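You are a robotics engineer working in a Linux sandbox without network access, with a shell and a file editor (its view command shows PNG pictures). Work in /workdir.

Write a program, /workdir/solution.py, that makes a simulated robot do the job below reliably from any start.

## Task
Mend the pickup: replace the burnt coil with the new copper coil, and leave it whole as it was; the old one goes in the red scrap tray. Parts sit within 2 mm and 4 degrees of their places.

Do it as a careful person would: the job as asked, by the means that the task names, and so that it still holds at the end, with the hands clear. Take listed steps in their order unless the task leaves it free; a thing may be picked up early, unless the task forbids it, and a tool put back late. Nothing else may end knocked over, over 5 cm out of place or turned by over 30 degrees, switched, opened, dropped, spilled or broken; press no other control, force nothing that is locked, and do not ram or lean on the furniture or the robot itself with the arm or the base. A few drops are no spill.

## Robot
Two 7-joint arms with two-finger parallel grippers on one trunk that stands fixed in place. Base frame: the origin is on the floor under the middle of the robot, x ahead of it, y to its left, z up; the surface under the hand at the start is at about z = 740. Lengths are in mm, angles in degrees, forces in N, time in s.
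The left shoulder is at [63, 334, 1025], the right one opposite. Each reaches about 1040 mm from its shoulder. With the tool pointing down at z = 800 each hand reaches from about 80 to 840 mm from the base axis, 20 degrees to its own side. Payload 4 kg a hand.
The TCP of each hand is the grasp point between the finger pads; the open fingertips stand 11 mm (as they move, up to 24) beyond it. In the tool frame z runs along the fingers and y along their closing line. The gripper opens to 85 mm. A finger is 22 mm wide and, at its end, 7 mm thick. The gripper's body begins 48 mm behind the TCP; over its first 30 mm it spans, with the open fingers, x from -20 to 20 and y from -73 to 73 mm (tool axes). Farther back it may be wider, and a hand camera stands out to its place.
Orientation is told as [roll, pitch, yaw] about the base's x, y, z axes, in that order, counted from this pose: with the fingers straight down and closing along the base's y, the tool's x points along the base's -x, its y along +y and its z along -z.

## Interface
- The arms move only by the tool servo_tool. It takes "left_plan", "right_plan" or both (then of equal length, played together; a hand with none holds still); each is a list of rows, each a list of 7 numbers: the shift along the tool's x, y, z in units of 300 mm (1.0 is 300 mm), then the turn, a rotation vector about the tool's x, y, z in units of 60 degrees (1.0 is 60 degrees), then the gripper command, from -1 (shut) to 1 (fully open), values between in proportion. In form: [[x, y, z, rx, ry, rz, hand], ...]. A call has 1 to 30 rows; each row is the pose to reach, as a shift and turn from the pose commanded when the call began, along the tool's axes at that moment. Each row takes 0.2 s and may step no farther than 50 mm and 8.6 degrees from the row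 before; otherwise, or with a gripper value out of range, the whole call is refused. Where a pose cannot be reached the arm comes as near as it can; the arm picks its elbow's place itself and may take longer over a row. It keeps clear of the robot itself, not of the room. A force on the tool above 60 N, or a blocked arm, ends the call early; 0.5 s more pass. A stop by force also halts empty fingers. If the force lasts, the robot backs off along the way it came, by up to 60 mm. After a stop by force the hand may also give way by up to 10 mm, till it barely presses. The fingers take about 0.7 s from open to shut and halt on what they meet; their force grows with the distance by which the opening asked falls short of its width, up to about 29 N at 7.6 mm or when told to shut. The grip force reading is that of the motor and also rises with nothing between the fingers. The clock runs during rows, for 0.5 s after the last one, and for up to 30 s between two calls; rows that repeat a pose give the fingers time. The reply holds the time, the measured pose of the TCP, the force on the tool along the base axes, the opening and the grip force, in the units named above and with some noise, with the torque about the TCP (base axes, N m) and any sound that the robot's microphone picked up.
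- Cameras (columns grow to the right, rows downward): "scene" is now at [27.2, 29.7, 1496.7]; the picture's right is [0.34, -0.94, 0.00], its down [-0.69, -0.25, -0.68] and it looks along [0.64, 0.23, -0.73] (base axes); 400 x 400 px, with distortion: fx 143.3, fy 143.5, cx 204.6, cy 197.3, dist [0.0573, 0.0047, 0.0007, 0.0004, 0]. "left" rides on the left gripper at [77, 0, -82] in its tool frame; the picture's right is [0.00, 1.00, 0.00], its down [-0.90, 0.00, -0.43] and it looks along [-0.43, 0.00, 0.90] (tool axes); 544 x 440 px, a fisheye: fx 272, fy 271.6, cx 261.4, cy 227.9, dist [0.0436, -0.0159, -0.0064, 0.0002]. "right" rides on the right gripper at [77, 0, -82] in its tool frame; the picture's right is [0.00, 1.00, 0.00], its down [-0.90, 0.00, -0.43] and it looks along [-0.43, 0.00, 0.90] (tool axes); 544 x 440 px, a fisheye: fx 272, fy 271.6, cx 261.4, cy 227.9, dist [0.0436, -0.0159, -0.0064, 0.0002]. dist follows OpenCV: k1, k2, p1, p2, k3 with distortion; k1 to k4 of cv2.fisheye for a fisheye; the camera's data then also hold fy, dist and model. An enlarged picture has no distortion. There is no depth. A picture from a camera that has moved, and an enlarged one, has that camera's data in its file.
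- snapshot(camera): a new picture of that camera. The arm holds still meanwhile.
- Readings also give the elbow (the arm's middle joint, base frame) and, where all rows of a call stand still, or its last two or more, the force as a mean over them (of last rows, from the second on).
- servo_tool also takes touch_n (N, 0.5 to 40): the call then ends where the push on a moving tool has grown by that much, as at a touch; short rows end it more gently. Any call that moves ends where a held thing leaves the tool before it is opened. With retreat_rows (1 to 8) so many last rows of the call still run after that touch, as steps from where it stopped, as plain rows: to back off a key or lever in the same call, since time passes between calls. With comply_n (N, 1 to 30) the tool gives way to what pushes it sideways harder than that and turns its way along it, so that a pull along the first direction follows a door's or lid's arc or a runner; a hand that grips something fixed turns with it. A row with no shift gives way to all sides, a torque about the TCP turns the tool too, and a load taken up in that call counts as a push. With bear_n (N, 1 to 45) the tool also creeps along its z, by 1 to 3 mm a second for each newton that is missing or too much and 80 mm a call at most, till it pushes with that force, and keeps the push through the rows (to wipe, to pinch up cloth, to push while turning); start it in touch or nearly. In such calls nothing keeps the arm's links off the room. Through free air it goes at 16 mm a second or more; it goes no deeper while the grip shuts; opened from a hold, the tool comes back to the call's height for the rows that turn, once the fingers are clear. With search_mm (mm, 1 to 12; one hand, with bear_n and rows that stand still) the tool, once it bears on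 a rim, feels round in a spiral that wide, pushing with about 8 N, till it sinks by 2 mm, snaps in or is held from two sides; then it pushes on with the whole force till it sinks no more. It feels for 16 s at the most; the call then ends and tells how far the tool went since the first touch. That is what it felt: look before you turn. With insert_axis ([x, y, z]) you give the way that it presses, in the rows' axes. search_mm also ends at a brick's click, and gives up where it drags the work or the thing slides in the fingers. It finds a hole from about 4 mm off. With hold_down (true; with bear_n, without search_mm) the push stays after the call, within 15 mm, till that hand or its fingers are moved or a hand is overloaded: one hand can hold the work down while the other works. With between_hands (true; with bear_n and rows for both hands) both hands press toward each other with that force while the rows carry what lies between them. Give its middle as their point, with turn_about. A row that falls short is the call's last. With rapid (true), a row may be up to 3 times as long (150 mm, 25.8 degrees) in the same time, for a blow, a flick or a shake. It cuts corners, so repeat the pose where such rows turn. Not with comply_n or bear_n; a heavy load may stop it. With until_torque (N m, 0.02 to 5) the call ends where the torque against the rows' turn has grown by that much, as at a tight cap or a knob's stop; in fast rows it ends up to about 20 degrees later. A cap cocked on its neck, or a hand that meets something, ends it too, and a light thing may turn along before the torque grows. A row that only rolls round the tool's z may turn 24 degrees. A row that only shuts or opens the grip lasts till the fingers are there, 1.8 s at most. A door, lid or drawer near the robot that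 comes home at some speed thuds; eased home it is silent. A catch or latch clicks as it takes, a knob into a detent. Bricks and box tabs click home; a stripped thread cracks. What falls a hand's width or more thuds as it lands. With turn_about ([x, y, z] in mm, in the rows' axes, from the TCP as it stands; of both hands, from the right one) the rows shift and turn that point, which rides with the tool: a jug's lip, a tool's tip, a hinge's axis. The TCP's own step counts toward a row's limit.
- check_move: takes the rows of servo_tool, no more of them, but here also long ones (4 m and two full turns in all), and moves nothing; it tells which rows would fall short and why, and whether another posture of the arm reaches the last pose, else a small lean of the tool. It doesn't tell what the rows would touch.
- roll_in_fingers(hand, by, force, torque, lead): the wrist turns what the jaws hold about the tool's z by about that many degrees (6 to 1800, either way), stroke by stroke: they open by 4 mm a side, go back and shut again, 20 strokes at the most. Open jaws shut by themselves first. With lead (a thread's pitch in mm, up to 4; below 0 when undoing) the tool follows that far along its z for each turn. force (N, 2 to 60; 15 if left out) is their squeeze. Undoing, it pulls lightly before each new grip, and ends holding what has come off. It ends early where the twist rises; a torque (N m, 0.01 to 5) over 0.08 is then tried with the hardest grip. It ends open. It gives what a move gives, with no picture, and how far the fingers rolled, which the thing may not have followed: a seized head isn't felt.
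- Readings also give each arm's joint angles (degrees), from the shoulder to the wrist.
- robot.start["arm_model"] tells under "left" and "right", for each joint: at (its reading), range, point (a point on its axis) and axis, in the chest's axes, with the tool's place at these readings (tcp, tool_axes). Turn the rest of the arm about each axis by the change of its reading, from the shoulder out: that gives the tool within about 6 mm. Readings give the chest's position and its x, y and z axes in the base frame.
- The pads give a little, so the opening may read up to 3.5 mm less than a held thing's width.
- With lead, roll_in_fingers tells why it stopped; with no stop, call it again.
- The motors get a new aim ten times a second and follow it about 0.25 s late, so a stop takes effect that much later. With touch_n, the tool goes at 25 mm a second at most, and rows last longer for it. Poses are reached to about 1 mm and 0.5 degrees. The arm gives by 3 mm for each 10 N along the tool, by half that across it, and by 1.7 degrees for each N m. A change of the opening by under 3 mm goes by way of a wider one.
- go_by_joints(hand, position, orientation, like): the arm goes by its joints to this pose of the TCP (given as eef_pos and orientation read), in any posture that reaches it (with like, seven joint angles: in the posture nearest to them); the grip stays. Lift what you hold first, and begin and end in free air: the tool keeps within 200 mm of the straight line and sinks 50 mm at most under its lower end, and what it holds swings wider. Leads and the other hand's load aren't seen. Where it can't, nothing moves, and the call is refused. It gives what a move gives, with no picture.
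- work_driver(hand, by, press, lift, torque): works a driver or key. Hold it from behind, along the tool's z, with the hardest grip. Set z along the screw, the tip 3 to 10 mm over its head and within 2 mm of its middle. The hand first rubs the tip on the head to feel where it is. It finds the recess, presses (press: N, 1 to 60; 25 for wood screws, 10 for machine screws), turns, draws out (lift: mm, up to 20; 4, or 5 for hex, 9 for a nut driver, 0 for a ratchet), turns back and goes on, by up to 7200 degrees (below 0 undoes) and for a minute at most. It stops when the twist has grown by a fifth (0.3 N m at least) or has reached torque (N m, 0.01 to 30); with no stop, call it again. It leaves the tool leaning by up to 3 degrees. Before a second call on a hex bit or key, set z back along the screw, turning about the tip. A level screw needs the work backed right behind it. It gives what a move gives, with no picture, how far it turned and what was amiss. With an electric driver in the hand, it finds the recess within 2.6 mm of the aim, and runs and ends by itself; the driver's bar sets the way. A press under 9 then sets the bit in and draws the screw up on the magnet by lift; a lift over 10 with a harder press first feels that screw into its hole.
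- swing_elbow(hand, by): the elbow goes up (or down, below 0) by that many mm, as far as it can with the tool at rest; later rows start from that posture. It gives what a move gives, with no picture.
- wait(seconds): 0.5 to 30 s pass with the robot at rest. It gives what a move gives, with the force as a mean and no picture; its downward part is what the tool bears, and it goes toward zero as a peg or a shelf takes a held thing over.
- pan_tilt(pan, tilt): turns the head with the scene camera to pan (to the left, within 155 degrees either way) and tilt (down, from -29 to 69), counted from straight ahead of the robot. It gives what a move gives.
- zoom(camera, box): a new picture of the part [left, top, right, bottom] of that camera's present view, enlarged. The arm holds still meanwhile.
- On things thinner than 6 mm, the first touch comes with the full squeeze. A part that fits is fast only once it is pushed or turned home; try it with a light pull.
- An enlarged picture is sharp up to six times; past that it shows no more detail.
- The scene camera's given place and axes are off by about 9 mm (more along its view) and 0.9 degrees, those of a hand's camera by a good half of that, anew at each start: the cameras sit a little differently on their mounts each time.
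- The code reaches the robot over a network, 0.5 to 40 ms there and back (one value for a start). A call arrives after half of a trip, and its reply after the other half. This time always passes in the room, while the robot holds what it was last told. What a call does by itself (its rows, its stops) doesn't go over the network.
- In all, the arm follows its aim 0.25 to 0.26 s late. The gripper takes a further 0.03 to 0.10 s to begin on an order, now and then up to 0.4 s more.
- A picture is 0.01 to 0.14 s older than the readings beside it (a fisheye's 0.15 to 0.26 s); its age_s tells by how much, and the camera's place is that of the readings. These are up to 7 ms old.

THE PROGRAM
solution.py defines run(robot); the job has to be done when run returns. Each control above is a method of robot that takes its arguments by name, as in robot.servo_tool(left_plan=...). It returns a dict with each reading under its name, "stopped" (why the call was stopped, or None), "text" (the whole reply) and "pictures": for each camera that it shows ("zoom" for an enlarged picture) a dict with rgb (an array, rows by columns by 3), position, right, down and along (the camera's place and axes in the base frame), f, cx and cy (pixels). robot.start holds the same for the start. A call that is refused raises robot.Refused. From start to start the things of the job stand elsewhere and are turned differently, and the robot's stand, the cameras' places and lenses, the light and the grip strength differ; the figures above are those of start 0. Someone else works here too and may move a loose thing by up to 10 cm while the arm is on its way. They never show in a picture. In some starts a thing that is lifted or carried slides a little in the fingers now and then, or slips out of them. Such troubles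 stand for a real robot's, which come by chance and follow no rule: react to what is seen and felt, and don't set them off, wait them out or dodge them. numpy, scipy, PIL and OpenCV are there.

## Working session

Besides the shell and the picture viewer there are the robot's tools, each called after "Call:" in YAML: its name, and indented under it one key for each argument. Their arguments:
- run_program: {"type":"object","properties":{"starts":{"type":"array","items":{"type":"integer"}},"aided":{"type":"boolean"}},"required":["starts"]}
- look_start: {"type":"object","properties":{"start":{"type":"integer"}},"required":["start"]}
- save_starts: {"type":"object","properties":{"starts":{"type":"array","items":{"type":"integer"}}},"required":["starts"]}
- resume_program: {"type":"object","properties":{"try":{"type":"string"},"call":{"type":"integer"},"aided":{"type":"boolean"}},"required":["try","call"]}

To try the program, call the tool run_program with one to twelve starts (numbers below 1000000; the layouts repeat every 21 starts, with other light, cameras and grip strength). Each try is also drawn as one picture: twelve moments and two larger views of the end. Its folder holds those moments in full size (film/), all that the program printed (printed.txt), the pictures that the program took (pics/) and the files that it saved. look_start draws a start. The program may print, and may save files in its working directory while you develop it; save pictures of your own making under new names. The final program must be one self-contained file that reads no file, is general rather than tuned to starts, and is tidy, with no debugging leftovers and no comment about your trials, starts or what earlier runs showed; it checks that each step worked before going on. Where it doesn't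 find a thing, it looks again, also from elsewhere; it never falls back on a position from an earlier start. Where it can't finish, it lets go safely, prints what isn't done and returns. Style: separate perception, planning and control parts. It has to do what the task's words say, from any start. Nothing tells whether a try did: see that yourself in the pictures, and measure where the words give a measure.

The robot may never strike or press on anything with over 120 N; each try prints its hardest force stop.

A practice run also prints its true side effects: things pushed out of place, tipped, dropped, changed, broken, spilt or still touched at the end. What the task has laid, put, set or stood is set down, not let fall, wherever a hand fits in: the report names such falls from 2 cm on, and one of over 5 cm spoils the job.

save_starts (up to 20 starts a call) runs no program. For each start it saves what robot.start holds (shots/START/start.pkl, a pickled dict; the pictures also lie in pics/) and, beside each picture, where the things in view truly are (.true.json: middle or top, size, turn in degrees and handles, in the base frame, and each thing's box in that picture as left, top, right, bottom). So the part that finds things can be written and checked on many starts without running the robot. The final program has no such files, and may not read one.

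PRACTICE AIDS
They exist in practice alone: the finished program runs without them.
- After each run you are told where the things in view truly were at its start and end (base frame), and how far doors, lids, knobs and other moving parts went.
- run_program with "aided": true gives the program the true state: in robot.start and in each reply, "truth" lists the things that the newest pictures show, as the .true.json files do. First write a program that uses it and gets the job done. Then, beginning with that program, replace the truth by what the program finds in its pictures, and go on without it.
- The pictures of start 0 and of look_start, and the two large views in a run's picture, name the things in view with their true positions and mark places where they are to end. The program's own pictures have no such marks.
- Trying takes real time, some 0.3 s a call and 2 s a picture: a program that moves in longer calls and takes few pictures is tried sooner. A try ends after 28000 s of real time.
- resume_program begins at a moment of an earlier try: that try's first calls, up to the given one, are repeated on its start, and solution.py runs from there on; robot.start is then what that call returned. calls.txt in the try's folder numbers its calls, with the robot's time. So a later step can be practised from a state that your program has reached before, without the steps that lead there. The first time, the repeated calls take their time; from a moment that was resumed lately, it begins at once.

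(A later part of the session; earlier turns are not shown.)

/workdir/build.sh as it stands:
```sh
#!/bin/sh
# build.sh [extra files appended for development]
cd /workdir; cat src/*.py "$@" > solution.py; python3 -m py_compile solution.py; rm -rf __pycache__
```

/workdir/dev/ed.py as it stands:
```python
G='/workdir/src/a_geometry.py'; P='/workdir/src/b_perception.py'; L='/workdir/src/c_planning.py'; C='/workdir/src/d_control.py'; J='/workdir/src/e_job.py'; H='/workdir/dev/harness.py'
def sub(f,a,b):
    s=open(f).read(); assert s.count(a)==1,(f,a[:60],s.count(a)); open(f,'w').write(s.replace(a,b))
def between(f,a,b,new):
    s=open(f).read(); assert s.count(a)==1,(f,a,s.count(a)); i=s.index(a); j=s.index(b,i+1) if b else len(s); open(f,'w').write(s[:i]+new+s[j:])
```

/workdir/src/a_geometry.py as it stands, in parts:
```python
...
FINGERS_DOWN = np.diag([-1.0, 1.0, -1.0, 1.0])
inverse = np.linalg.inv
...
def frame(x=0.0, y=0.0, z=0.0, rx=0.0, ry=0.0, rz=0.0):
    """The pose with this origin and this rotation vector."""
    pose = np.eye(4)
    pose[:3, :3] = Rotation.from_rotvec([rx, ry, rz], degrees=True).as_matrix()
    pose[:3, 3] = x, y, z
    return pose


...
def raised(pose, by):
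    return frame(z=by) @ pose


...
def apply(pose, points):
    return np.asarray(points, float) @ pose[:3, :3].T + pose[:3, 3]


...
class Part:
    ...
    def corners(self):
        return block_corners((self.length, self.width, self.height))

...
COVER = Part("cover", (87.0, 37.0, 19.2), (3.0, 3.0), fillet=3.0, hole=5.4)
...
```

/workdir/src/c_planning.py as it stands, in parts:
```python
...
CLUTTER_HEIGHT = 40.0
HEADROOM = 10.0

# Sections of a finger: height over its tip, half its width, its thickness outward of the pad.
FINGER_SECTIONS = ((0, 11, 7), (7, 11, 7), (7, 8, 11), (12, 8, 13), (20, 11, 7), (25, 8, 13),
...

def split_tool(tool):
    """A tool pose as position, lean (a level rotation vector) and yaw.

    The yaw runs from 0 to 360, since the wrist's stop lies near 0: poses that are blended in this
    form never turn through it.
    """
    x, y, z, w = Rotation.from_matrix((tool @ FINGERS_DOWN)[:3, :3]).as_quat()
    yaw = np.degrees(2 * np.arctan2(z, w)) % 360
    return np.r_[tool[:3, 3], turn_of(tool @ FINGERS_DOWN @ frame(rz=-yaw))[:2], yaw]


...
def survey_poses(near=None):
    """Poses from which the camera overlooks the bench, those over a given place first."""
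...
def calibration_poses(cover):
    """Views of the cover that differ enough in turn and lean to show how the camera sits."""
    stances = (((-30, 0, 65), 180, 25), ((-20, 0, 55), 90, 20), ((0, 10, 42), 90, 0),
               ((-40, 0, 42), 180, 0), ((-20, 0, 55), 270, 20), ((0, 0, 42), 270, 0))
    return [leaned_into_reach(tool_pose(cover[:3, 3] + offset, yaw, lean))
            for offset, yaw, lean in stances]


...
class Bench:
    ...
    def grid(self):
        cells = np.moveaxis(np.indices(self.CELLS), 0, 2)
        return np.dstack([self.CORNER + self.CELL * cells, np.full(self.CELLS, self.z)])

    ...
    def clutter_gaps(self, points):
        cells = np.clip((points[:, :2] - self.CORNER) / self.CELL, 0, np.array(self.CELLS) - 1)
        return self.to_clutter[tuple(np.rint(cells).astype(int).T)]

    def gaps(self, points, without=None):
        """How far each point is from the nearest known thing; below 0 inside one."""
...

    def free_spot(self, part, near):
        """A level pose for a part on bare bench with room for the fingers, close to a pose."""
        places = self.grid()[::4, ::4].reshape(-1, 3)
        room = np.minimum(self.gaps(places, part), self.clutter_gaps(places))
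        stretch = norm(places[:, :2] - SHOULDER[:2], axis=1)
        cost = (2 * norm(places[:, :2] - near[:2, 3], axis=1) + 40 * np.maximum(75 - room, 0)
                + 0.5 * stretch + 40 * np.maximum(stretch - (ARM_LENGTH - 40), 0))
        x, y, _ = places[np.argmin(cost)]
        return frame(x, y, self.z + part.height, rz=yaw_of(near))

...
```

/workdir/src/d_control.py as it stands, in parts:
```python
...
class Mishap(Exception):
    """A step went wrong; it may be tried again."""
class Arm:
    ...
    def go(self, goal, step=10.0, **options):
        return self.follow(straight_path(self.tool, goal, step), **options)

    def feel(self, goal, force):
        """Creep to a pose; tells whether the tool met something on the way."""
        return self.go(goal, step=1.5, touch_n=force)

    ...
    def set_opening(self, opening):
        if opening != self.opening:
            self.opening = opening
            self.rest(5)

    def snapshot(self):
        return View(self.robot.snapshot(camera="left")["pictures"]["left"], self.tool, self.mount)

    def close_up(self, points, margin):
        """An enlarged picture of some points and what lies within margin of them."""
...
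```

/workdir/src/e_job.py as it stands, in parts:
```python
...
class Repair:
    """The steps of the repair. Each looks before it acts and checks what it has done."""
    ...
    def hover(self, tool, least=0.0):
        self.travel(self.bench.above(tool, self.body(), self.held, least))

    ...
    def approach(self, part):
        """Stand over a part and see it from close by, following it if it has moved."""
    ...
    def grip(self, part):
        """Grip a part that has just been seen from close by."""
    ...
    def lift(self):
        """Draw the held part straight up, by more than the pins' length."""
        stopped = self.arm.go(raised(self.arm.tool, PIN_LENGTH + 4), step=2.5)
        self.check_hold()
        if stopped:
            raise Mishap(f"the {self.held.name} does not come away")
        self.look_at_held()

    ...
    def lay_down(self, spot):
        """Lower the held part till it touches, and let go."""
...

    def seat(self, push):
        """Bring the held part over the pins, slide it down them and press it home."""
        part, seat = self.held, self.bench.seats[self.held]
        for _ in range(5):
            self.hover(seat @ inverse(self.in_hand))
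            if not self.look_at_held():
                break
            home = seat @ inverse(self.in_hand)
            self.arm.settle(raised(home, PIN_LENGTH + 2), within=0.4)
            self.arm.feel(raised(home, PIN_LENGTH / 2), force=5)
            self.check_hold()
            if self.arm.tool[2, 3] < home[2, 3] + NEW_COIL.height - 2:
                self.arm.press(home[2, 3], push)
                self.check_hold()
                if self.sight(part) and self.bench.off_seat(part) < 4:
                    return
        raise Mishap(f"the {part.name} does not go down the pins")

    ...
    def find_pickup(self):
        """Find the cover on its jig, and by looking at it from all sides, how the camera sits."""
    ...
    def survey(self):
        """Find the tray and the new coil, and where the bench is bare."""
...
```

Call:
run_program:
  starts: [34,35,36,37,38,39,40,42,43,44,45,46]
  aided: true

```text
start 34: the program ran to its end; ended at 192 s after 109 calls; force stops 0; side effects: none; picture: runs/016_start34/film.png
truly, at the start (base frame, mm): copper coil middle [494.0, 388.0, 747.0], turned -14.0 degrees; pickup cover middle [705.0, 250.0, 780.0], turned -90.0 degrees; scrap top [782.0, 319.0, 744.0], turned -85.0 degrees; steel rule middle [520.0, 640.0, 940.0], turned 8.0 degrees; beaker of water middle [360.0, 670.0, 995.0], turned 0.0 degrees; tremolo spring middle [478.0, 755.0, 944.0], turned 75.0 degrees; masking tape middle [580.0, 730.0, 952.0], turned 0.0 degrees; tremolo spring middle [460.0, 770.0, 944.0], turned 60.0 degrees; glass cleaning dish middle [370.0, 780.0, 958.0], turned 0.0 degrees; spare potentiometer middle [562.0, 840.0, 955.0], turned 0.0 degrees; sanding block middle [480.0, 860.0, 955.0],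 turned 30.0 degrees; spare potentiometer middle [601.0, 872.0, 955.0], turned 70.0 degrees; sponge middle [270.0, 870.0, 956.0]; dusting brush middle [170.0, 770.0, 948.0], turned 90.0 degrees; brass thumb nut middle [610.0, 11.0, 745.0], turned -90.0 degrees; brass thumb nut middle [610.0, -32.0, 745.0], turned -90.0 degrees
truly, at the end (base frame, mm): copper coil middle [705.0, 250.0, 777.0], turned -90.0 degrees; pickup cover middle [705.0, 250.0, 780.0], turned -90.0 degrees; burnt coil middle [783.0, 320.0, 751.0], turned -85.0 degrees; scrap top [782.0, 319.0, 744.0], turned -85.0 degrees; red scrap tray middle [782.0, 319.0, 751.0], turned -85.0 degrees; brass thumb nut middle [610.0, 54.0, 745.0], turned -90.0 degrees; spacer middle [675.0, 54.0, 745.0], turned -90.0 degrees; steel rule middle [520.0, 640.0, 940.0], turned 8.0 degrees; brass thumb nut middle [610.0, 11.0, 745.0], turned -90.0 degrees; spacer middle [675.0, 11.0, 745.0], turned -90.0 degrees; pickup leaflet middle [958.0, 307.0, 873.0], turned -92.0 degrees; brass thumb nut middle [610.0, -32.0, 745.0], turned -90.0 degrees; spacer middle [675.0, -32.0, 745.0], turned -90.0 degrees; pedal shell middle [785.0, -14.0, 760.0], turned -93.0 degrees; masking tape middle [580.0, 730.0, 952.0], turned 0.0 degrees; pedal base middle [640.0, -200.0, 768.0], turned -90.0 degrees
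The pickup is mended.

start 35: the program ran to its end; ended at 173 s after 104 calls; force stops 0; side effects: none; picture: runs/016_start35/film.png
truly, at the start (base frame, mm): copper coil middle [682.0, 473.0, 747.0], turned -73.0 degrees; pickup cover middle [655.0, 300.0, 780.0], turned -90.0 degrees; scrap top [746.0, 335.0, 744.0], turned -70.0 degrees; steel rule middle [470.0, 690.0, 940.0], turned 8.0 degrees; masking tape middle [530.0, 780.0, 952.0], turned 0.0 degrees; beaker of water middle [310.0, 720.0, 995.0], turned 0.0 degrees; tremolo spring middle [428.0, 805.0, 944.0], turned 75.0 degrees; brass thumb nut middle [560.0, 61.0, 745.0], turned -90.0 degrees; brass thumb nut middle [560.0, 104.0, 745.0], turned -90.0 degrees; brass thumb nut middle [560.0, 18.0, 745.0], turned -90.0 degrees; brass thumb nut middle [560.0, -25.0, 745.0], turned -90.0 degrees; spare potentiometer middle [512.0, 890.0, 955.0], turned 0.0 degrees; glass cleaning dish middle [320.0, 830.0, 958.0], turned 0.0 degrees; spacer middle [625.0, 61.0, 745.0], turned -90.0 degrees; spacer middle [625.0, 104.0, 745.0], turned -90.0 degrees; spacer middle [625.0, 18.0, 745.0], turned -90.0 degrees
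truly, at the end (base frame, mm): copper coil middle [655.0, 300.0, 777.0], turned -90.0 degrees; pickup cover middle [655.0, 300.0, 780.0], turned -90.0 degrees; burnt coil middle [745.0, 336.0, 751.0], turned -70.0 degrees; scrap top [746.0, 335.0, 744.0], turned -70.0 degrees; red scrap tray middle [746.0, 335.0, 751.0], turned -70.0 degrees; brass thumb nut middle [560.0, 104.0, 745.0], turned -90.0 degrees; brass thumb nut middle [560.0, 61.0, 745.0], turned -90.0 degrees; pickup leaflet middle [921.0, 365.0, 873.0], turned -90.0 degrees; brass thumb nut middle [560.0, 18.0, 745.0], turned -90.0 degrees; pedal shell middle [735.0, 36.0, 760.0], turned -93.0 degrees; brass thumb nut middle [560.0, -25.0, 745.0], turned -90.0 degrees; pedal base middle [590.0, -150.0, 768.0], turned -90.0 degrees; steel rule middle [470.0, 690.0, 940.0], turned 8.0 degrees
The pickup is mended.

start 36: the program ran to its end; ended at 172 s after 96 calls; force stops 0; side effects: none; picture: runs/016_start36/film.png
truly, at the start (base frame, mm): copper coil middle [597.0, 361.0, 747.0], turned -98.0 degrees; pickup cover middle [655.0, 300.0, 780.0], turned -90.0 degrees; scrap top [715.0, 450.0, 744.0], turned -90.0 degrees; steel rule middle [470.0, 690.0, 940.0], turned 8.0 degrees; beaker of water middle [310.0, 720.0, 995.0], turned 0.0 degrees; open-ended spanner middle [165.0, 671.0, 941.0], turned 5.0 degrees; brass thumb nut middle [560.0, 61.0, 745.0], turned -90.0 degrees; brass thumb nut middle [560.0, 104.0, 745.0], turned -90.0 degrees; brass thumb nut middle [560.0, 18.0, 745.0], turned -90.0 degrees; brass thumb nut middle [560.0, -25.0, 745.0], turned -90.0 degrees; spacer middle [625.0, 61.0, 745.0], turned -90.0 degrees; spacer middle [625.0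, 104.0, 745.0], turned -90.0 degrees; spacer middle [625.0, 18.0, 745.0], turned -90.0 degrees; spacer middle [625.0, -25.0, 745.0], turned -90.0 degrees; tremolo spring middle [428.0, 805.0, 944.0], turned 75.0 degrees; masking tape middle [530.0, 780.0, 952.0], turned 0.0 degrees
truly, at the end (base frame, mm): copper coil middle [655.0, 300.0, 777.0], turned -90.0 degrees; pickup cover middle [655.0, 300.0, 780.0], turned -90.0 degrees; burnt coil middle [714.0, 449.0, 751.0], turned 90.0 degrees; scrap top [715.0, 450.0, 744.0], turned -90.0 degrees; red scrap tray middle [715.0, 450.0, 751.0], turned -90.0 degrees; brass thumb nut middle [560.0, 104.0, 745.0], turned -90.0 degrees; brass thumb nut middle [560.0, 61.0, 745.0], turned -90.0 degrees; brass thumb nut middle [560.0, 18.0, 745.0], turned -90.0 degrees; pedal shell middle [735.0, 36.0, 760.0], turned -93.0 degrees; pickup leaflet middle [916.0, 471.0, 873.0], turned -87.0 degrees; brass thumb nut middle [560.0, -25.0, 745.0], turned -90.0 degrees; pedal base middle [590.0, -150.0, 768.0], turned -90.0 degrees; steel rule middle [470.0, 690.0, 940.0], turned 8.0 degrees
The pickup is mended.

start 37: the program ran to its end; ended at 175 s after 95 calls; force stops 0; side effects: none; picture: runs/016_start37/film.png
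truly, at the start (base frame, mm): copper coil middle [545.0, 303.0, 747.0], turned -93.0 degrees; pickup cover middle [655.0, 300.0, 780.0], turned -90.0 degrees; scrap top [715.0, 450.0, 744.0], turned -90.0 degrees; steel rule middle [470.0, 690.0, 940.0], turned 8.0 degrees; beaker of water middle [310.0, 720.0, 995.0], turned 0.0 degrees; masking tape middle [530.0, 780.0, 952.0], turned 0.0 degrees; tremolo spring middle [428.0, 805.0, 944.0], turned 75.0 degrees; tremolo spring middle [410.0, 820.0, 944.0], turned 60.0 degrees; brass thumb nut middle [560.0, 61.0, 745.0], turned -90.0 degrees; brass thumb nut middle [560.0, 18.0, 745.0], turned -90.0 degrees; brass thumb nut middle [560.0, 104.0, 745.0], turned -90.0 degrees; brass thumb nut middle [560.0, -25.0, 745.0], turned -90.0 degrees; glass cleaning dish middle [320.0, 830.0, 958.0], turned 0.0 degrees; open-ended spanner middle [165.0, 671.0, 941.0], turned 5.0 degrees; spare potentiometer middle [512.0, 890.0, 955.0], turned 0.0 degrees; spacer middle [625.0, 61.0, 745.0], turned -90.0 degrees
truly, at the end (base frame, mm): copper coil middle [655.0, 300.0, 777.0], turned -90.0 degrees; pickup cover middle [655.0, 300.0, 780.0], turned -90.0 degrees; burnt coil middle [716.0, 449.0, 751.0], turned 89.0 degrees; scrap top [715.0, 450.0, 744.0], turned -90.0 degrees; red scrap tray middle [715.0, 450.0, 751.0], turned -90.0 degrees; brass thumb nut middle [560.0, 104.0, 745.0], turned -90.0 degrees; pickup leaflet middle [879.0, 408.0, 873.0], turned -90.0 degrees; brass thumb nut middle [560.0, 61.0, 745.0], turned -90.0 degrees; brass thumb nut middle [560.0, 18.0, 745.0], turned -90.0 degrees; pedal shell middle [735.0, 36.0, 760.0], turned -93.0 degrees; brass thumb nut middle [560.0, -25.0, 745.0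], turned -90.0 degrees; pedal base middle [590.0, -150.0, 768.0], turned -90.0 degrees; steel rule middle [470.0, 690.0, 940.0], turned 8.0 degrees
The pickup is mended.

start 38: the program ran to its end; ended at 175 s after 94 calls; force stops 0; side effects: none; picture: runs/016_start38/film.png
truly, at the start (base frame, mm): copper coil middle [568.0, 208.0, 747.0], turned 118.0 degrees; pickup cover middle [705.0, 250.0, 780.0], turned -90.0 degrees; scrap top [681.0, 468.0, 744.0], turned 2.0 degrees; steel rule middle [520.0, 640.0, 940.0], turned 8.0 degrees; beaker of water middle [360.0, 670.0, 995.0], turned 0.0 degrees; tremolo spring middle [478.0, 755.0, 944.0], turned 75.0 degrees; masking tape middle [580.0, 730.0, 952.0], turned 0.0 degrees; tremolo spring middle [460.0, 770.0, 944.0], turned 60.0 degrees; glass cleaning dish middle [370.0, 780.0, 958.0], turned 0.0 degrees; open-ended spanner middle [215.0, 621.0, 941.0], turned 5.0 degrees; spare potentiometer middle [562.0, 840.0, 955.0], turned 0.0 degrees; sanding block middle [480.0, 860.0, 955.0], turned 30.0 degrees; spare potentiometer middle [601.0, 872.0, 955.0], turned 70.0 degrees; brass thumb nut middle [610.0, 11.0, 745.0], turned -90.0 degrees; brass thumb nut middle [610.0, -32.0, 745.0], turned -90.0 degrees; brass thumb nut middle [610.0, 54.0, 745.0], turned -90.0 degrees
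truly, at the end (base frame, mm): copper coil middle [705.0, 250.0, 777.0], turned -90.0 degrees; pickup cover middle [705.0, 250.0, 780.0], turned -90.0 degrees; burnt coil middle [681.0, 468.0, 751.0], turned 2.0 degrees; scrap top [681.0, 468.0, 744.0], turned 2.0 degrees; red scrap tray middle [681.0, 468.0, 751.0], turned 2.0 degrees; brass thumb nut middle [610.0, 54.0, 745.0], turned -90.0 degrees; steel rule middle [520.0, 640.0, 940.0], turned 8.0 degrees; pickup leaflet middle [934.0, 350.0, 873.0], turned -88.0 degrees; brass thumb nut middle [610.0, 11.0, 745.0], turned -90.0 degrees; brass thumb nut middle [610.0, -32.0, 745.0], turned -90.0 degrees; pedal base middle [640.0, -200.0, 768.0], turned -90.0 degrees; pedal shell middle [785.0, -14.0, 760.0], turned -93.0 degrees; masking tape middle [580.0, 730.0, 952.0], turned 0.0 degrees; brass thumb nut middle [610.0, -75.0, 745.0], turned -90.0 degrees
The pickup is mended.

start 39: the program ran to its end; ended at 205 s after 99 calls; force stops 0; side effects: none; picture: runs/016_start39/film.png
truly, at the start (base frame, mm): copper coil middle [604.0, 288.0, 747.0], turned 89.0 degrees; pickup cover middle [655.0, 300.0, 780.0], turned -90.0 degrees; scrap top [715.0, 450.0, 744.0], turned -90.0 degrees; steel rule middle [470.0, 690.0, 940.0], turned 8.0 degrees; masking tape middle [530.0, 780.0, 952.0], turned 0.0 degrees; beaker of water middle [310.0, 720.0, 995.0], turned 0.0 degrees; tremolo spring middle [428.0, 805.0, 944.0], turned 75.0 degrees; tremolo spring middle [410.0, 820.0, 944.0], turned 60.0 degrees; glass cleaning dish middle [320.0, 830.0, 958.0], turned 0.0 degrees; spare potentiometer middle [512.0, 890.0, 955.0], turned 0.0 degrees; sanding block middle [430.0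, 910.0, 955.0], turned 30.0 degrees; open-ended spanner middle [165.0, 671.0, 941.0], turned 5.0 degrees; spare potentiometer middle [551.0, 922.0, 955.0], turned 70.0 degrees; red scrap tray middle [715.0, 450.0, 751.0], turned -90.0 degrees; brass thumb nut middle [560.0, 18.0, 745.0], turned -90.0 degrees; brass thumb nut middle [560.0, -25.0, 745.0], turned -90.0 degrees
truly, at the end (base frame, mm): copper coil middle [655.0, 300.0, 777.0], turned -90.0 degrees; pickup cover middle [655.0, 300.0, 780.0], turned -90.0 degrees; burnt coil middle [715.0, 449.0, 751.0], turned 90.0 degrees; scrap top [715.0, 450.0, 744.0], turned -90.0 degrees; red scrap tray middle [715.0, 450.0, 751.0], turned -90.0 degrees; brass thumb nut middle [560.0, 104.0, 745.0], turned -90.0 degrees; brass thumb nut middle [560.0, 61.0, 745.0], turned -90.0 degrees; pickup leaflet middle [926.0, 308.0, 873.0], turned -88.0 degrees; brass thumb nut middle [560.0, 18.0, 745.0], turned -90.0 degrees; pedal shell middle [735.0, 36.0, 760.0], turned -93.0 degrees; brass thumb nut middle [560.0, -25.0, 745.0], turned -90.0 degrees; steel rule middle [470.0, 690.0, 940.0], turned 8.0 degrees; pedal base middle [590.0, -150.0, 768.0], turned -90.0 degrees
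The pickup is mended.

start 40: the program ran to its end; ended at 180 s after 100 calls; force stops 0; side effects: none; picture: runs/016_start40/film.png
truly, at the start (base frame, mm): copper coil middle [783.0, 190.0, 747.0], turned 123.0 degrees; pickup cover middle [705.0, 250.0, 780.0], turned -90.0 degrees; scrap top [765.0, 400.0, 744.0], turned -90.0 degrees; steel rule middle [520.0, 640.0, 940.0], turned 8.0 degrees; beaker of water middle [360.0, 670.0, 995.0], turned 0.0 degrees; masking tape middle [580.0, 730.0, 952.0], turned 0.0 degrees; tremolo spring middle [478.0, 755.0, 944.0], turned 75.0 degrees; tremolo spring middle [460.0, 770.0, 944.0], turned 60.0 degrees; open-ended spanner middle [215.0, 621.0, 941.0], turned 5.0 degrees; glass cleaning dish middle [370.0, 780.0, 958.0], turned 0.0 degrees; brass thumb nut middle [610.0, -32.0, 745.0], turned -90.0 degrees; brass thumb nut middle [610.0, -75.0, 745.0], turned -90.0 degrees; brass thumb nut middle [610.0, 11.0, 745.0], turned -90.0 degrees; brass thumb nut middle [610.0, 54.0, 745.0], turned -90.0 degrees; spare potentiometer middle [562.0, 840.0, 955.0], turned 0.0 degrees; sanding block middle [480.0, 860.0, 955.0], turned 30.0 degrees
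truly, at the end (base frame, mm): copper coil middle [705.0, 250.0, 777.0], turned -90.0 degrees; pickup cover middle [705.0, 250.0, 780.0], turned -90.0 degrees; burnt coil middle [764.0, 399.0, 751.0], turned 89.0 degrees; scrap top [765.0, 400.0, 744.0], turned -90.0 degrees; red scrap tray middle [765.0, 400.0, 751.0], turned -90.0 degrees; brass thumb nut middle [610.0, 54.0, 745.0], turned -90.0 degrees; steel rule middle [520.0, 640.0, 940.0], turned 8.0 degrees; brass thumb nut middle [610.0, 11.0, 745.0], turned -90.0 degrees; pickup leaflet middle [946.0, 360.0, 873.0], turned -92.0 degrees; brass thumb nut middle [610.0, -32.0, 745.0], turned -90.0 degrees; pedal base middle [640.0, -200.0, 768.0], turned -90.0 degrees; pedal shell middle [785.0, -14.0, 760.0], turned -93.0 degrees; masking tape middle [580.0, 730.0, 952.0], turned 0.0 degrees; beaker of water middle [360.0, 670.0, 995.0], turned 0.0 degrees; brass thumb nut middle [610.0, -75.0, 745.0], turned -90.0 degrees
The pickup is mended.

start 42: the program ran to its end; ended at 213 s after 112 calls; force stops 0; side effects: none; picture: runs/016_start42/film.png
truly, at the start (base frame, mm): copper coil middle [624.0, 269.0, 747.0], turned 96.0 degrees; pickup cover middle [705.0, 250.0, 780.0], turned -90.0 degrees; scrap top [765.0, 400.0, 744.0], turned -90.0 degrees; steel rule middle [520.0, 640.0, 940.0], turned 8.0 degrees; beaker of water middle [360.0, 670.0, 995.0], turned 0.0 degrees; open-ended spanner middle [215.0, 621.0, 941.0], turned 5.0 degrees; tremolo spring middle [478.0, 755.0, 944.0], turned 75.0 degrees; masking tape middle [580.0, 730.0, 952.0], turned 0.0 degrees; tremolo spring middle [460.0, 770.0, 944.0], turned 60.0 degrees; brass thumb nut middle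 [610.0, 11.0, 745.0], turned -90.0 degrees; brass thumb nut middle [610.0, -32.0, 745.0], turned -90.0 degrees; brass thumb nut middle [610.0, 54.0, 745.0], turned -90.0 degrees; glass cleaning dish middle [370.0, 780.0, 958.0], turned 0.0 degrees; brass thumb nut middle [610.0, -75.0, 745.0], turned -90.0 degrees; spacer middle [675.0, 11.0, 745.0], turned -90.0 degrees; spacer middle [675.0, -32.0, 745.0], turned -90.0 degrees
truly, at the end (base frame, mm): copper coil middle [705.0, 250.0, 777.0], turned -90.0 degrees; pickup cover middle [705.0, 250.0, 780.0], turned -90.0 degrees; burnt coil middle [765.0, 398.0, 751.0], turned 89.0 degrees; scrap top [765.0, 400.0, 744.0], turned -90.0 degrees; red scrap tray middle [765.0, 400.0, 751.0], turned -90.0 degrees; brass thumb nut middle [610.0, 54.0, 745.0], turned -90.0 degrees; steel rule middle [520.0, 640.0, 940.0], turned 8.0 degrees; brass thumb nut middle [610.0, 11.0, 745.0], turned -90.0 degrees; pickup leaflet middle [946.0, 326.0, 873.0], turned -93.0 degrees; brass thumb nut middle [610.0, -32.0, 745.0], turned -90.0 degrees; spacer middle [675.0, -32.0, 745.0], turned -90.0 degrees; pedal base middle [640.0, -200.0, 768.0], turned -90.0 degrees; pedal shell middle [785.0, -14.0, 760.0], turned -93.0 degrees; masking tape middle [580.0, 730.0, 952.0], turned 0.0 degrees; beaker of water middle [360.0, 670.0, 995.0], turned 0.0 degrees; brass thumb nut middle [610.0, -75.0, 745.0], turned -90.0 degrees
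Trouble: the copper coil slipped from the fingers.
The pickup is mended.

start 43: the program ran to its end; ended at 190 s after 111 calls; force stops 0; side effects: none; picture: runs/016_start43/film.png
truly, at the start (base frame, mm): copper coil middle [732.0, 530.0, 747.0], turned 17.0 degrees; pickup cover middle [655.0, 300.0, 780.0], turned -90.0 degrees; scrap top [752.0, 290.0, 744.0], turned 79.0 degrees; steel rule middle [470.0, 690.0, 940.0], turned 8.0 degrees; beaker of water middle [310.0, 720.0, 995.0], turned 0.0 degrees; open-ended spanner middle [165.0, 671.0, 941.0], turned 5.0 degrees; masking tape middle [530.0, 780.0, 952.0], turned 0.0 degrees; brass thumb nut middle [560.0, 61.0, 745.0], turned -90.0 degrees; brass thumb nut middle [560.0, 18.0, 745.0], turned -90.0 degrees; tremolo spring middle [428.0, 805.0, 944.0], turned 75.0 degrees; brass thumb nut middle [560.0, 104.0, 745.0], turned -90.0 degrees; brass thumb nut middle [560.0, -25.0, 745.0], turned -90.0 degrees; tremolo spring middle [410.0, 820.0, 944.0], turned 60.0 degrees; glass cleaning dish middle [320.0, 830.0, 958.0], turned 0.0 degrees; spacer middle [625.0, 61.0, 745.0], turned -90.0 degrees; spacer middle [625.0, 18.0, 745.0], turned -90.0 degrees
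truly, at the end (base frame, mm): copper coil middle [655.0, 300.0, 777.0], turned -90.0 degrees; pickup cover middle [655.0, 300.0, 780.0], turned -90.0 degrees; burnt coil middle [753.0, 290.0, 751.0], turned 78.0 degrees; scrap top [752.0, 290.0, 744.0], turned 79.0 degrees; red scrap tray middle [752.0, 290.0, 751.0], turned 79.0 degrees; spacer middle [625.0, 104.0, 745.0], turned -90.0 degrees; brass thumb nut middle [560.0, 104.0, 745.0], turned -90.0 degrees; brass thumb nut middle [560.0, 61.0, 745.0], turned -90.0 degrees; pickup leaflet middle [932.0, 357.0, 873.0], turned -91.0 degrees; pedal shell middle [735.0, 36.0, 760.0], turned -93.0 degrees; brass thumb nut middle [560.0, 18.0, 745.0], turned -90.0 degrees; brass thumb nut middle [560.0, -25.0, 745.0], turned -90.0 degrees; pedal base middle [590.0, -150.0, 768.0], turned -90.0 degrees; steel rule middle [470.0, 690.0, 940.0], turned 8.0 degrees
Trouble: the cover slipped from the fingers.
The pickup is mended.

start 44: the program ran to its end; ended at 184 s after 102 calls; force stops 0; side effects: none; picture: runs/016_start44/film.png
truly, at the start (base frame, mm): copper coil middle [767.0, 144.0, 747.0], turned -165.0 degrees; pickup cover middle [705.0, 250.0, 780.0], turned -90.0 degrees; scrap top [765.0, 400.0, 744.0], turned -90.0 degrees; steel rule middle [520.0, 640.0, 940.0], turned 8.0 degrees; beaker of water middle [360.0, 670.0, 995.0], turned 0.0 degrees; brass thumb nut middle [610.0, -32.0, 745.0], turned -90.0 degrees; brass thumb nut middle [610.0, -75.0, 745.0], turned -90.0 degrees; brass thumb nut middle [610.0, 11.0, 745.0], turned -90.0 degrees; open-ended spanner middle [215.0, 621.0, 941.0], turned 5.0 degrees; brass thumb nut middle [610.0, 54.0, 745.0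], turned -90.0 degrees; spacer middle [675.0, -32.0, 745.0], turned -90.0 degrees; spacer middle [675.0, -75.0, 745.0], turned -90.0 degrees; pedal base middle [640.0, -200.0, 768.0], turned -90.0 degrees
truly, at the end (base frame, mm): copper coil middle [705.0, 250.0, 777.0], turned -90.0 degrees; pickup cover middle [705.0, 250.0, 780.0], turned -90.0 degrees; burnt coil middle [764.0, 399.0, 751.0], turned 90.0 degrees; scrap top [765.0, 400.0, 744.0], turned -90.0 degrees; red scrap tray middle [765.0, 400.0, 751.0], turned -90.0 degrees; brass thumb nut middle [610.0, 54.0, 745.0], turned -90.0 degrees; spacer middle [675.0, 54.0, 745.0], turned -90.0 degrees; steel rule middle [520.0, 640.0, 940.0], turned 8.0 degrees; brass thumb nut middle [610.0, 11.0, 745.0], turned -90.0 degrees; spacer middle [675.0, 11.0, 745.0], turned -90.0 degrees; pickup leaflet middle [965.0, 280.0, 873.0], turned -89.0 degrees; brass thumb nut middle [610.0, -32.0, 745.0], turned -90.0 degrees; spacer middle [675.0, -32.0, 745.0], turned -90.0 degrees; pedal base middle [640.0, -200.0, 768.0], turned -90.0 degrees; pedal shell middle [785.0, -14.0, 760.0], turned -93.0 degrees; masking tape middle [580.0, 730.0, 952.0], turned 0.0 degrees
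The pickup is mended.

start 45: the program ran to its end; ended at 169 s after 94 calls; force stops 0; side effects: none; picture: runs/016_start45/film.png
truly, at the start (base frame, mm): copper coil middle [778.0, 337.0, 747.0], turned 49.0 degrees; pickup cover middle [705.0, 250.0, 780.0], turned -90.0 degrees; scrap top [632.0, 207.0, 744.0], turned -74.0 degrees; steel rule middle [520.0, 640.0, 940.0], turned 8.0 degrees; beaker of water middle [360.0, 670.0, 995.0], turned 0.0 degrees; masking tape middle [580.0, 730.0, 952.0], turned 0.0 degrees; tremolo spring middle [478.0, 755.0, 944.0], turned 75.0 degrees; tremolo spring middle [460.0, 770.0, 944.0], turned 60.0 degrees; red scrap tray middle [632.0, 207.0, 751.0], turned -74.0 degrees; brass thumb nut middle [610.0, -32.0, 745.0], turned -90.0 degrees; brass thumb nut middle [610.0, 11.0, 745.0], turned -90.0 degrees; brass thumb nut middle [610.0, -75.0, 745.0], turned -90.0 degrees; brass thumb nut middle [610.0, 54.0, 745.0], turned -90.0 degrees; spare potentiometer middle [562.0, 840.0, 955.0], turned 0.0 degrees; sanding block middle [480.0, 860.0, 955.0], turned 30.0 degrees; spacer middle [675.0, -32.0, 745.0], turned -90.0 degrees
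truly, at the end (base frame, mm): copper coil middle [705.0, 250.0, 777.0], turned -90.0 degrees; pickup cover middle [705.0, 250.0, 780.0], turned -90.0 degrees; burnt coil middle [631.0, 209.0, 751.0], turned -74.0 degrees; scrap top [632.0, 207.0, 744.0], turned -74.0 degrees; red scrap tray middle [632.0, 207.0, 751.0], turned -74.0 degrees; brass thumb nut middle [610.0, 54.0, 745.0], turned -90.0 degrees; spacer middle [675.0, 54.0, 745.0], turned -90.0 degrees; steel rule middle [520.0, 640.0, 940.0], turned 8.0 degrees; brass thumb nut middle [610.0, 11.0, 745.0], turned -90.0 degrees; spacer middle [675.0, 11.0, 745.0], turned -90.0 degrees; pickup leaflet middle [967.0, 328.0, 873.0], turned -91.0 degrees; brass thumb nut middle [610.0, -32.0, 745.0], turned -90.0 degrees; pedal base middle [640.0, -200.0, 768.0], turned -90.0 degrees; pedal shell middle [785.0, -14.0, 760.0], turned -93.0 degrees; masking tape middle [580.0, 730.0, 952.0], turned 0.0 degrees; brass thumb nut middle [610.0, -75.0, 745.0], turned -90.0 degrees
The pickup is mended.

start 46: the program ran to its end; ended at 173 s after 98 calls; force stops 0; side effects: none; picture: runs/016_start46/film.png
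truly, at the start (base frame, mm): copper coil middle [721.0, 306.0, 747.0], turned -141.0 degrees; pickup cover middle [655.0, 300.0, 780.0], turned -90.0 degrees; scrap top [563.0, 479.0, 744.0], turned 148.0 degrees; beaker of water middle [310.0, 720.0, 995.0], turned 0.0 degrees; steel rule middle [470.0, 690.0, 940.0], turned 8.0 degrees; open-ended spanner middle [165.0, 671.0, 941.0], turned 5.0 degrees; tremolo spring middle [428.0, 805.0, 944.0], turned 75.0 degrees; tremolo spring middle [410.0, 820.0, 944.0], turned 60.0 degrees; masking tape middle [530.0, 780.0, 952.0], turned 0.0 degrees; glass cleaning dish middle [320.0, 830.0, 958.0], turned 0.0 degrees; red scrap tray middle [563.0, 479.0, 751.0], turned 148.0 degrees; brass thumb nut middle [560.0, -25.0, 745.0], turned -90.0 degrees; brass thumb nut middle [560.0, 18.0, 745.0], turned -90.0 degrees; brass thumb nut middle [560.0, 61.0, 745.0], turned -90.0 degrees; brass thumb nut middle [560.0, 104.0, 745.0], turned -90.0 degrees; dusting brush middle [120.0, 820.0, 948.0], turned 90.0 degrees
truly, at the end (base frame, mm): copper coil middle [655.0, 300.0, 777.0], turned -90.0 degrees; pickup cover middle [655.0, 300.0, 780.0], turned -90.0 degrees; burnt coil middle [563.0, 480.0, 751.0], turned -32.0 degrees; scrap top [563.0, 479.0, 744.0], turned 148.0 degrees; red scrap tray middle [563.0, 479.0, 751.0], turned 148.0 degrees; brass thumb nut middle [560.0, 104.0, 745.0], turned -90.0 degrees; spacer middle [625.0, 61.0, 745.0], turned -90.0 degrees; brass thumb nut middle [560.0, 61.0, 745.0], turned -90.0 degrees; pickup leaflet middle [910.0, 421.0, 873.0], turned -93.0 degrees; spacer middle [625.0, 18.0, 745.0], turned -90.0 degrees; pedal shell middle [735.0, 36.0, 760.0], turned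 -93.0 degrees; brass thumb nut middle [560.0, 18.0, 745.0], turned -90.0 degrees; spacer middle [625.0, -25.0, 745.0], turned -90.0 degrees; brass thumb nut middle [560.0, -25.0, 745.0], turned -90.0 degrees; steel rule middle [470.0, 690.0, 940.0], turned 8.0 degrees; pedal base middle [590.0, -150.0, 768.0], turned -90.0 degrees
The pickup is mended.
```

```bash
cd /workdir; for s in 42 43; do grep -B8 "MISHAP the" runs/016_start$s/log.txt | grep -v "in hand\|zoom\|find_in"| cut -c1-150; echo; done; python3 -c "import mujoco" 2>&1 | tail -1; python3 -c "import pybullet" 2>&1 | tail -1; grep -c "> search" runs/01[56]*/log.txt | grep -v ":0"; grep -h cpu runs/01[56]*/log.txt | awk '{printf "%.0f ",$2}'
```

```text
       #60 servo 3 {'touch_n': 8} t 130.6 [624.1, 268.8, 781.8] [0.0, 0.0, 96.0] F [-0.8, 0.1, 0.8] w 44.1
       #61 servo 3 {'touch_n': 8} t 131.7 [623.2, 268.4, 780.5] [0.1, 0.0, 96.5] F [-0.8, 0.3, 0.1] w 44.1
       #62 servo 13 {'touch_n': 5} t 134.8 [624.4, 268.9, 765.1] [-0.1, 0.2, 96.1] F [0.3, 0.4, 0.4] w 44.1
       #63 servo 5  t 136.6 [624.4, 269.1, 764.6] [-0.1, 0.2, 96.2] F [0.6, 0.8, -0.2] w 30.1
             truth copper coil [625.0, 269.0, 747.0] 96.0 0
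     > lift
       #64 servo 11  t 139.4 [624.3, 268.7, 786.1] [-0.1, 0.2, 96.2] F [0.7, -0.1, -0.2] w 0.0 stopped in row 11 (left hand): the held thing left the 
             truth copper coil [622.0, 268.0, 747.0] 98.0 0
       MISHAP the copper coil slipped from the fingers

     > grip cover
       < grasp cover [553.8 301.0 766.0 | 0.0 0.0 89.9] open 51 gap 4.9 cost 1.0 0.0s
       #81 servo 5 {'touch_n': 6} t 142.8 [554.1, 300.5, 788.0] [0.0, -0.2, 89.6] F [0.2, 0.2, -1.2] w 50.8
       #82 servo 17 {'touch_n': 5} t 146.7 [554.0, 300.5, 766.0] [0.0, -0.2, 90.1] F [0.5, 0.1, -0.1] w 50.8
       #83 servo 5  t 148.6 [554.2, 300.5, 766.2] [0.4, 0.1, 90.1] F [-0.2, 0.3, 3.1] w 36.8
     > lift
       #84 servo 11  t 151.3 [554.5, 300.7, 787.0] [0.4, 0.1, 90.1] F [-0.5, -0.7, -0.7] w 0.0 stopped in row 11 (left hand): the held thing left the 
             truth pickup cover [553.0, 301.0, 749.0] -90.0 0
       MISHAP the cover slipped from the fingers

ModuleNotFoundError: No module named 'pybullet'
runs/015_start22/log.txt:1
runs/015_start25/log.txt:1
runs/015_start28/log.txt:1
runs/015_start31/log.txt:1
runs/016_start34/log.txt:1
runs/016_start42/log.txt:1
runs/016_start43/log.txt:1
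runs/016_start44/log.txt:1
runs/016_start46/log.txt:1
6 7 5 9 5 10 7 7 4 6 6 5 7 5 6 6 4 27 4 22 5 8 5 6 
```

```bash
cd /workdir && python3 -c "import mujoco; print(mujoco.__version__)"; grep -h "s$" runs/016_start39/log.txt runs/016_start42/log.txt | awk '{t=$NF; sub("s","",t); if (t+0>1.5) print}' | cut -c1-150
```

```text
3.10.0
     < find_part copper coil [605.2 288.3 756.4 | 0.0 -0.0 89.4] o1.00 h0.91 1.8s
         < find_in_fingers burnt coil [716.4 451.9 783.0 | -0.1 -0.5 90.8] o0.71 h0.84 15.1s
       < grasp copper coil [602.2 287.5 768.5 | 0.0 0.0 89.3] open 36 gap 1.7 cost 9.9 1.8s
       < find_part copper coil None 1.8s
         < find_in_fingers burnt coil [766.5 402.3 782.4 | 0.1 -0.1 90.1] o0.57 h0.97 14.1s
```

```bash
mkdir -p /workdir/dev && cd /workdir && cat > dev/dropmodel.py <<'EOF'
# own rough rigid-body model (sizes measured from the pictures): how does a part land near the jig?
import mujoco, numpy as np, sys, collections
JIG=((144,24,8),(100,44,14),(92,37,30))
def box(l,w,h,x=0,y=0,z=0,extra=''): return f'<geom type="box" size="{l/2e3} {w/2e3} {h/2e3}" pos="{x/1e3} {y/1e3} {z/1e3}" {extra}/>'
def model(kind,fr):
    g=''.join(box(l,w,h,z=h/2) for l,w,h in JIG)+box(9,18,37,x=50.5,z=18.5)+box(9,18,37,x=-50.5,z=18.5)
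    g+=''.join(f'<geom type="cylinder" size="0.0024 0.00875" pos="{(i-2.5)*.0104} 0 0.03875"/>' for i in range(6))
    if kind=='cover':
        g+=box(80,30,14,z=37)
        b=box(83,33,2,z=8.6)+''.join(box(87,2,17.2,y=s*17.5,z=-1)+box(2,33,17.2,x=s*42.5,z=-1) for s in(-1,1))
    else: b=box(58,30,14,x=-4)+box(80,16,14)
    return mujoco.MjModel.from_xml_string(f'<mujoco><option timestep="0.001"/><default><geom friction="{fr}" solref="0.005 1"/></default><worldbody><geom type="plane" size="1 1 1"/>{g}<body><freejoint/>{b}</body></worldbody></mujoco>')
rng=np.random.default_rng(0)
for kind,h in (('coil',14),('cover',19.2)):
    ms=[model(kind,f) for f in(.4,.8)]
    for lo in range(0,42,6):
        c=collections.Counter(); ys=collections.defaultdict(list)
        for i in range(60):
            m=ms[i%2]; d=mujoco.MjData(m); y=rng.uniform(lo,lo+6); a=rng.uniform(-1.1,1.1); yaw=rng.uniform(-1,1)*y/60*.6
            d.qpos[:]=[np.clip(y*np.tan(a),-70,70)/1e3,y/1e3,(57.5+h/2)/1e3,np.cos(yaw/2),0,0,np.sin(yaw/2)]; d.qvel[:2]=.06*np.sin(a),.06*np.cos(a)
            mujoco.mj_step(m,d,1500); R=d.xmat[1].reshape(3,3); t=np.degrees(np.arccos(R[2,2].clip(-1,1))); z=d.xpos[1,2]*1e3
            k=('flat' if t<8 else 'tilt<40' if t<40 else 'tilt<80' if t<80 else 'side' if t<100 else 'over' if t<170 else 'upside')+('^' if z>30 else '')
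            c[k]+=1; ys[k].append(d.xpos[1,1]*1e3)
        print(kind,lo,' '.join(f'{k}:{n}(y{np.min(ys[k]):.0f}-{np.max(ys[k]):.0f})' for k,n in c.most_common()))
EOF
python3 dev/dropmodel.py
```

```text
coil 0 upside:60(y37-72)
coil 6 upside:51(y43-74) side:8(y37-50) flat:1(y39-39)
coil 12 upside:46(y44-71) side:14(y30-51)
coil 18 upside:58(y52-71) side:2(y41-42)
coil 24 upside:50(y57-68) side:6(y35-43) flat:3(y39-42) tilt<40:1(y36-36)
coil 30 flat:35(y35-48) upside:13(y65-70) tilt<40:7(y37-45) side:5(y48-53)
coil 36 flat:57(y40-48) tilt<40:3(y42-46)
cover 0 upside:35(y54-66) tilt<40^:25(y5-16)
cover 6 upside:52(y54-68) tilt<40^:5(y14-15) tilt<80^:3(y16-16)
cover 12 upside:60(y55-83)
cover 18 upside:60(y60-76)
cover 24 upside:59(y59-79) side:1(y33-33)
cover 30 upside:47(y72-90) flat:10(y37-48) tilt<40:3(y40-42)
cover 36 flat:40(y42-55) upside:12(y84-91) tilt<40:8(y41-50)
```

```bash
cd /workdir && cp -r src dev/src_v1 && cat > /tmp/e.py <<'EOF'
exec(open('/workdir/dev/ed.py').read())
sub(L,'''def split_tool(tool):''','''def swung(point, lean):
    """The tool with its fingertips at a point, its camera to the left and its wrist leaned right."""
    return frame(*point, rx=lean) @ frame(rz=270) @ FINGERS_DOWN @ frame(z=-25)


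def split_tool(tool):''')
between(L,'    def free_spot(','        stretch = norm','''    def free_spot(self, part, near, leeway=0.0):
        """A level pose for a part near another, on bench that is bare round it and to its left."""
        places = self.grid()[::4, ::4].reshape(-1, 3)
        room = np.min([np.minimum(self.gaps(points, part), self.clutter_gaps(points))
                       for points in (places, places + (0, leeway, 0))], axis=0)
''')
sub(J,'''    def seat(self, push):''','''    def turn_over(self):
        """Turn the held part over on bare bench: up on its end, and with a new grip down again."""
        part, bench = self.held, self.bench
        near = swung((TURNING_X, bench.seats[COVER][1, 3] - 40, 0), 0) @ self.in_hand
        spot = bench.free_spot(part, near, leeway=100)
        self.hover(spot @ inverse(self.in_hand))
        self.lay_down(spot)
        lying, standing, aloft = ((*spot[:2, 3], bench.z + height / 2)
                                  for height in (part.height, part.length, part.length + 20))
        for middle, goal in ((lying, standing), (standing, lying)):
            self.arm.set_opening(part.width + 14)
            if self.arm.go(swung(middle, 55), step=4, touch_n=8):
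                raise Mishap(f"the hand met something beside the {part.name}")
            self.arm.set_opening(0)
            self.arm.go(swung(aloft, 55))
            self.arm.go(swung(aloft, -35))
            self.arm.feel(raised(swung(goal, -35), -5), force=3)
        self.arm.set_opening(part.width + 14)
        self.arm.go(swung(aloft, 0))

    def seat(self, push):''')
sub(L,'HEADROOM = 10.0\n','HEADROOM = 10.0\nTURNING_X = 480.0\n')
EOF
python3 /tmp/e.py && cat > dev/stage1.py <<'EOF'

# ---- practice scene: lay the parts down upturned and photograph them ----
def _run(robot):
    r = Repair(robot); r.find_pickup(); r.survey()
    for part in (COVER,):
        r.approach(part); r.grip(part); r.lift(); r.turn_over()
        p = r.bench.places[part]
        for pose in calibration_poses(p):
            r.arm.go(pose, step=25); r.arm.close_up(apply(p, part.corners()), 15); r.arm.snapshot()
        for pose in survey_poses(p)[:4]:
            r.arm.go(pose, step=25); r.arm.snapshot()
EOF
./build.sh dev/harness.py dev/stage1.py
```

```text
(no output)
```

Call:
run_program:
  starts: [2]
  aided: true

```text
start 2: the program ran to its end; ended at 144 s after 75 calls; force stops 0; side effects: none; picture: runs/017_start2/film.png
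truly, at the start (base frame, mm): copper coil middle [767.0, 144.0, 747.0], turned -165.0 degrees; pickup cover middle [705.0, 250.0, 780.0], turned -90.0 degrees; scrap top [765.0, 400.0, 744.0], turned -90.0 degrees; steel rule middle [520.0, 640.0, 940.0], turned 8.0 degrees; beaker of water middle [360.0, 670.0, 995.0], turned 0.0 degrees; masking tape middle [580.0, 730.0, 952.0], turned 0.0 degrees; tremolo spring middle [478.0, 755.0, 944.0], turned 75.0 degrees; tremolo spring middle [460.0, 770.0, 944.0], turned 60.0 degrees; glass cleaning dish middle [370.0, 780.0, 958.0], turned 0.0 degrees; brass thumb nut middle [610.0, -32.0, 745.0], turned -90.0 degrees; brass thumb nut middle [610.0, 11.0, 745.0], turned -90.0 degrees; brass thumb nut middle [610.0, -75.0, 745.0], turned -90.0 degrees; spare potentiometer middle [562.0, 840.0, 955.0], turned 0.0 degrees; brass thumb nut middle [610.0, 54.0, 745.0], turned -90.0 degrees; red scrap tray middle [765.0, 400.0, 751.0], turned -90.0 degrees; sanding block middle [480.0, 860.0, 955.0], turned 30.0 degrees
truly, at the end (base frame, mm): copper coil middle [767.0, 144.0, 747.0], turned -165.0 degrees; pickup cover middle [450.0, 245.0, 749.0], turned -90.0 degrees; burnt coil middle [705.0, 250.0, 777.0], turned -90.0 degrees; scrap top [765.0, 400.0, 744.0], turned -90.0 degrees; steel rule middle [520.0, 640.0, 940.0], turned 8.0 degrees; brass thumb nut middle [610.0, 54.0, 745.0], turned -90.0 degrees; red scrap tray middle [765.0, 400.0, 751.0], turned -90.0 degrees; beaker of water middle [360.0, 670.0, 995.0], turned 0.0 degrees; spacer middle [675.0, 54.0, 745.0], turned -90.0 degrees; brass thumb nut middle [610.0, 11.0, 745.0], turned -90.0 degrees; pedal base middle [640.0, -200.0, 768.0], turned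 -90.0 degrees; spacer middle [675.0, 11.0, 745.0], turned -90.0 degrees; open-ended spanner middle [215.0, 621.0, 941.0], turned 5.0 degrees; brass thumb nut middle [610.0, -32.0, 745.0], turned -90.0 degrees; masking tape middle [580.0, 730.0, 952.0], turned 0.0 degrees
```

```bash
cd /workdir && awk '/> turn_over/{f=1} f' runs/017_start2/log.txt | grep -v "in hand" | cut -c1-140 | head -42; cat dev/sv.py; python3 dev/sv.py 4 320 '017_start2:11,13,15,17,19,21,22,23'
```

```text
 > turn_over
   #28 servo 20  t 65.3 [518.8, 246.6, 797.3] [0.3, -0.2, -138.5] F [-0.1, -0.3, 0.4] w 37.3
         truth pickup cover [518.0, 246.0, 781.0] 41.0 0
   #29 servo 9  t 67.6 [450.0, 245.2, 797.5] [0.1, 0.3, -90.0] F [0.0, 0.5, -0.8] w 37.3
         truth pickup cover [450.0, 244.0, 781.0] 89.0 0
   > lay_down [450.0 244.0 758.8 | 0.0 0.0 89.7]
     #30 zoom view 10
     < find_in_fingers cover [450.0 244.2 790.5 | 0.0 -0.1 89.7] o1.00 h0.81 0.0s
     #31 servo 9 {'touch_n': 3} t 70.0 [449.5, 244.5, 772.2] [0.1, 0.3, -90.0] F [0.4, -0.9, 0.1] w 37.3
           truth pickup cover [450.0, 244.0, 756.0] 89.0 0
     #32 servo 12 {'touch_n': 3} t 71.7 [449.8, 244.2, 765.8] [0.1, 0.3, -90.0] F [-0.3, 0.0, -1.2] w 37.3 TOUCH
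           truth pickup cover [450.0, 243.0, 750.0] 89.0 0
     > let_go
       #33 servo 5  t 73.4 [449.9, 244.1, 765.8] [0.1, 0.3, -90.0] F [0.5, 0.2, 0.1] w 44.9
             truth pickup cover [450.0, 243.0, 749.0] 89.0 0
       #34 servo 3  t 74.6 [450.3, 244.3, 793.1] [0.1, 0.3, -90.0] F [-0.5, 0.0, -0.2] w 44.9
   #35 servo 5  t 76.3 [450.3, 244.2, 793.1] [0.1, 0.3, -90.0] F [-0.3, -0.4, 1.5] w 50.7
   #36 servo 12 {'touch_n': 8} t 79.2 [449.4, 224.2, 763.8] [0.0, 54.6, -89.8] F [0.1, 0.6, 0.3] w 50.7
   #37 servo 5  t 80.9 [449.4, 223.8, 764.0] [0.0, 54.6, -89.8] F [-0.3, -0.4, -0.1] w 37.3
         truth pickup cover [450.0, 244.0, 750.0] 90.0 0
   #38 servo 7  t 82.8 [450.2, 223.7, 808.1] [-0.2, 55.1, -89.9] F [-0.1, -0.4, -0.3] w 37.3
         truth pickup cover [450.0, 244.0, 794.0] 90.0 0
   #39 servo 15  t 86.7 [450.0, 258.3, 813.3] [0.4, -34.8, -90.6] F [-1.1, -0.2, 0.7] w 37.3
         truth pickup cover [450.0, 244.0, 793.0] 33.0 89
   #40 servo 12 {'touch_n': 3} t 89.1 [450.0, 258.1, 803.6] [-0.3, -34.9, -89.7] F [-0.1, 0.2, 1.0] w 37.3 TOUCH
         truth pickup cover [450.0, 244.0, 784.0] 56.0 90
   #41 servo 5  t 90.8 [450.0, 258.1, 803.6] [-0.3, -34.9, -89.7] F [-0.1, 0.4, 0.9] w 51.2
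         truth pickup cover [450.0, 244.0, 783.0] 90.0 90
   #42 servo 15 {'touch_n': 8} t 94.4 [449.9, 223.4, 797.3] [0.1, 55.0, -90.2] F [-0.3, 0.0, 0.7] w 50.7
   #43 servo 5  t 96.3 [449.9, 223.4, 797.4] [0.1, 55.0, -90.1] F [-0.2, 0.1, 0.0] w 36.5
         truth pickup cover [450.0, 244.0, 784.0] -173.0 90
   #44 servo 4  t 97.6 [449.5, 224.3, 806.5] [0.1, 55.0, -90.1] F [0.1, 0.6, 0.2] w 36.5
         truth pickup cover [450.0, 245.0, 793.0] -173.0 90
   #45 servo 15  t 101.1 [450.3, 258.2, 814.4] [0.1, -35.0, -89.6] F [0.2, 0.1, -0.3] w 36.5
         truth pickup cover [450.0, 244.0, 793.0] -90.0 180
   #46 servo 20 {'touch_n': 3} t 105.6 [450.2, 258.1, 785.2] [0.0, -35.0, -90.1] F [-0.1, -0.7, 0.2] w 36.5
         truth pickup cover [450.0, 244.0, 764.0] -90.0 180
   #47 servo 16 {'touch_n': 3} t 108.5 [450.1, 258.0, 770.5] [0.0, -35.0, -89.6] F [0.2, 0.1, 0.5] w 36.5 TOUCH
         truth pickup cover [450.0, 244.0, 750.0] -90.0 180
   #48 servo 5  t 110.2 [450.1, 258.0, 770.4] [0.0, -35.0, -90.1] F [0.5, 0.7, -0.2] w 50.7
         truth pickup cover [450.0, 245.0, 749.0] -90.0 180
   #49 servo 8  t 112.4 [449.6, 244.7, 818.2] [0.0, 0.0, -89.8] F [1.1, -0.5, -0.3] w 50.7
exec(open('/workdir/dev/lib.py').read())
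# sv.py cols size run:view,view ...
ims=[]
for a in sys.argv[3:]:
    r,vs=a.split(':'); S=load(r)
    ims+=[img(V(S[int(i)]),size=int(sys.argv[2]),label=f'{r} {i}') for i in vs.split(',')]
sheet(ims,int(sys.argv[1]))
```

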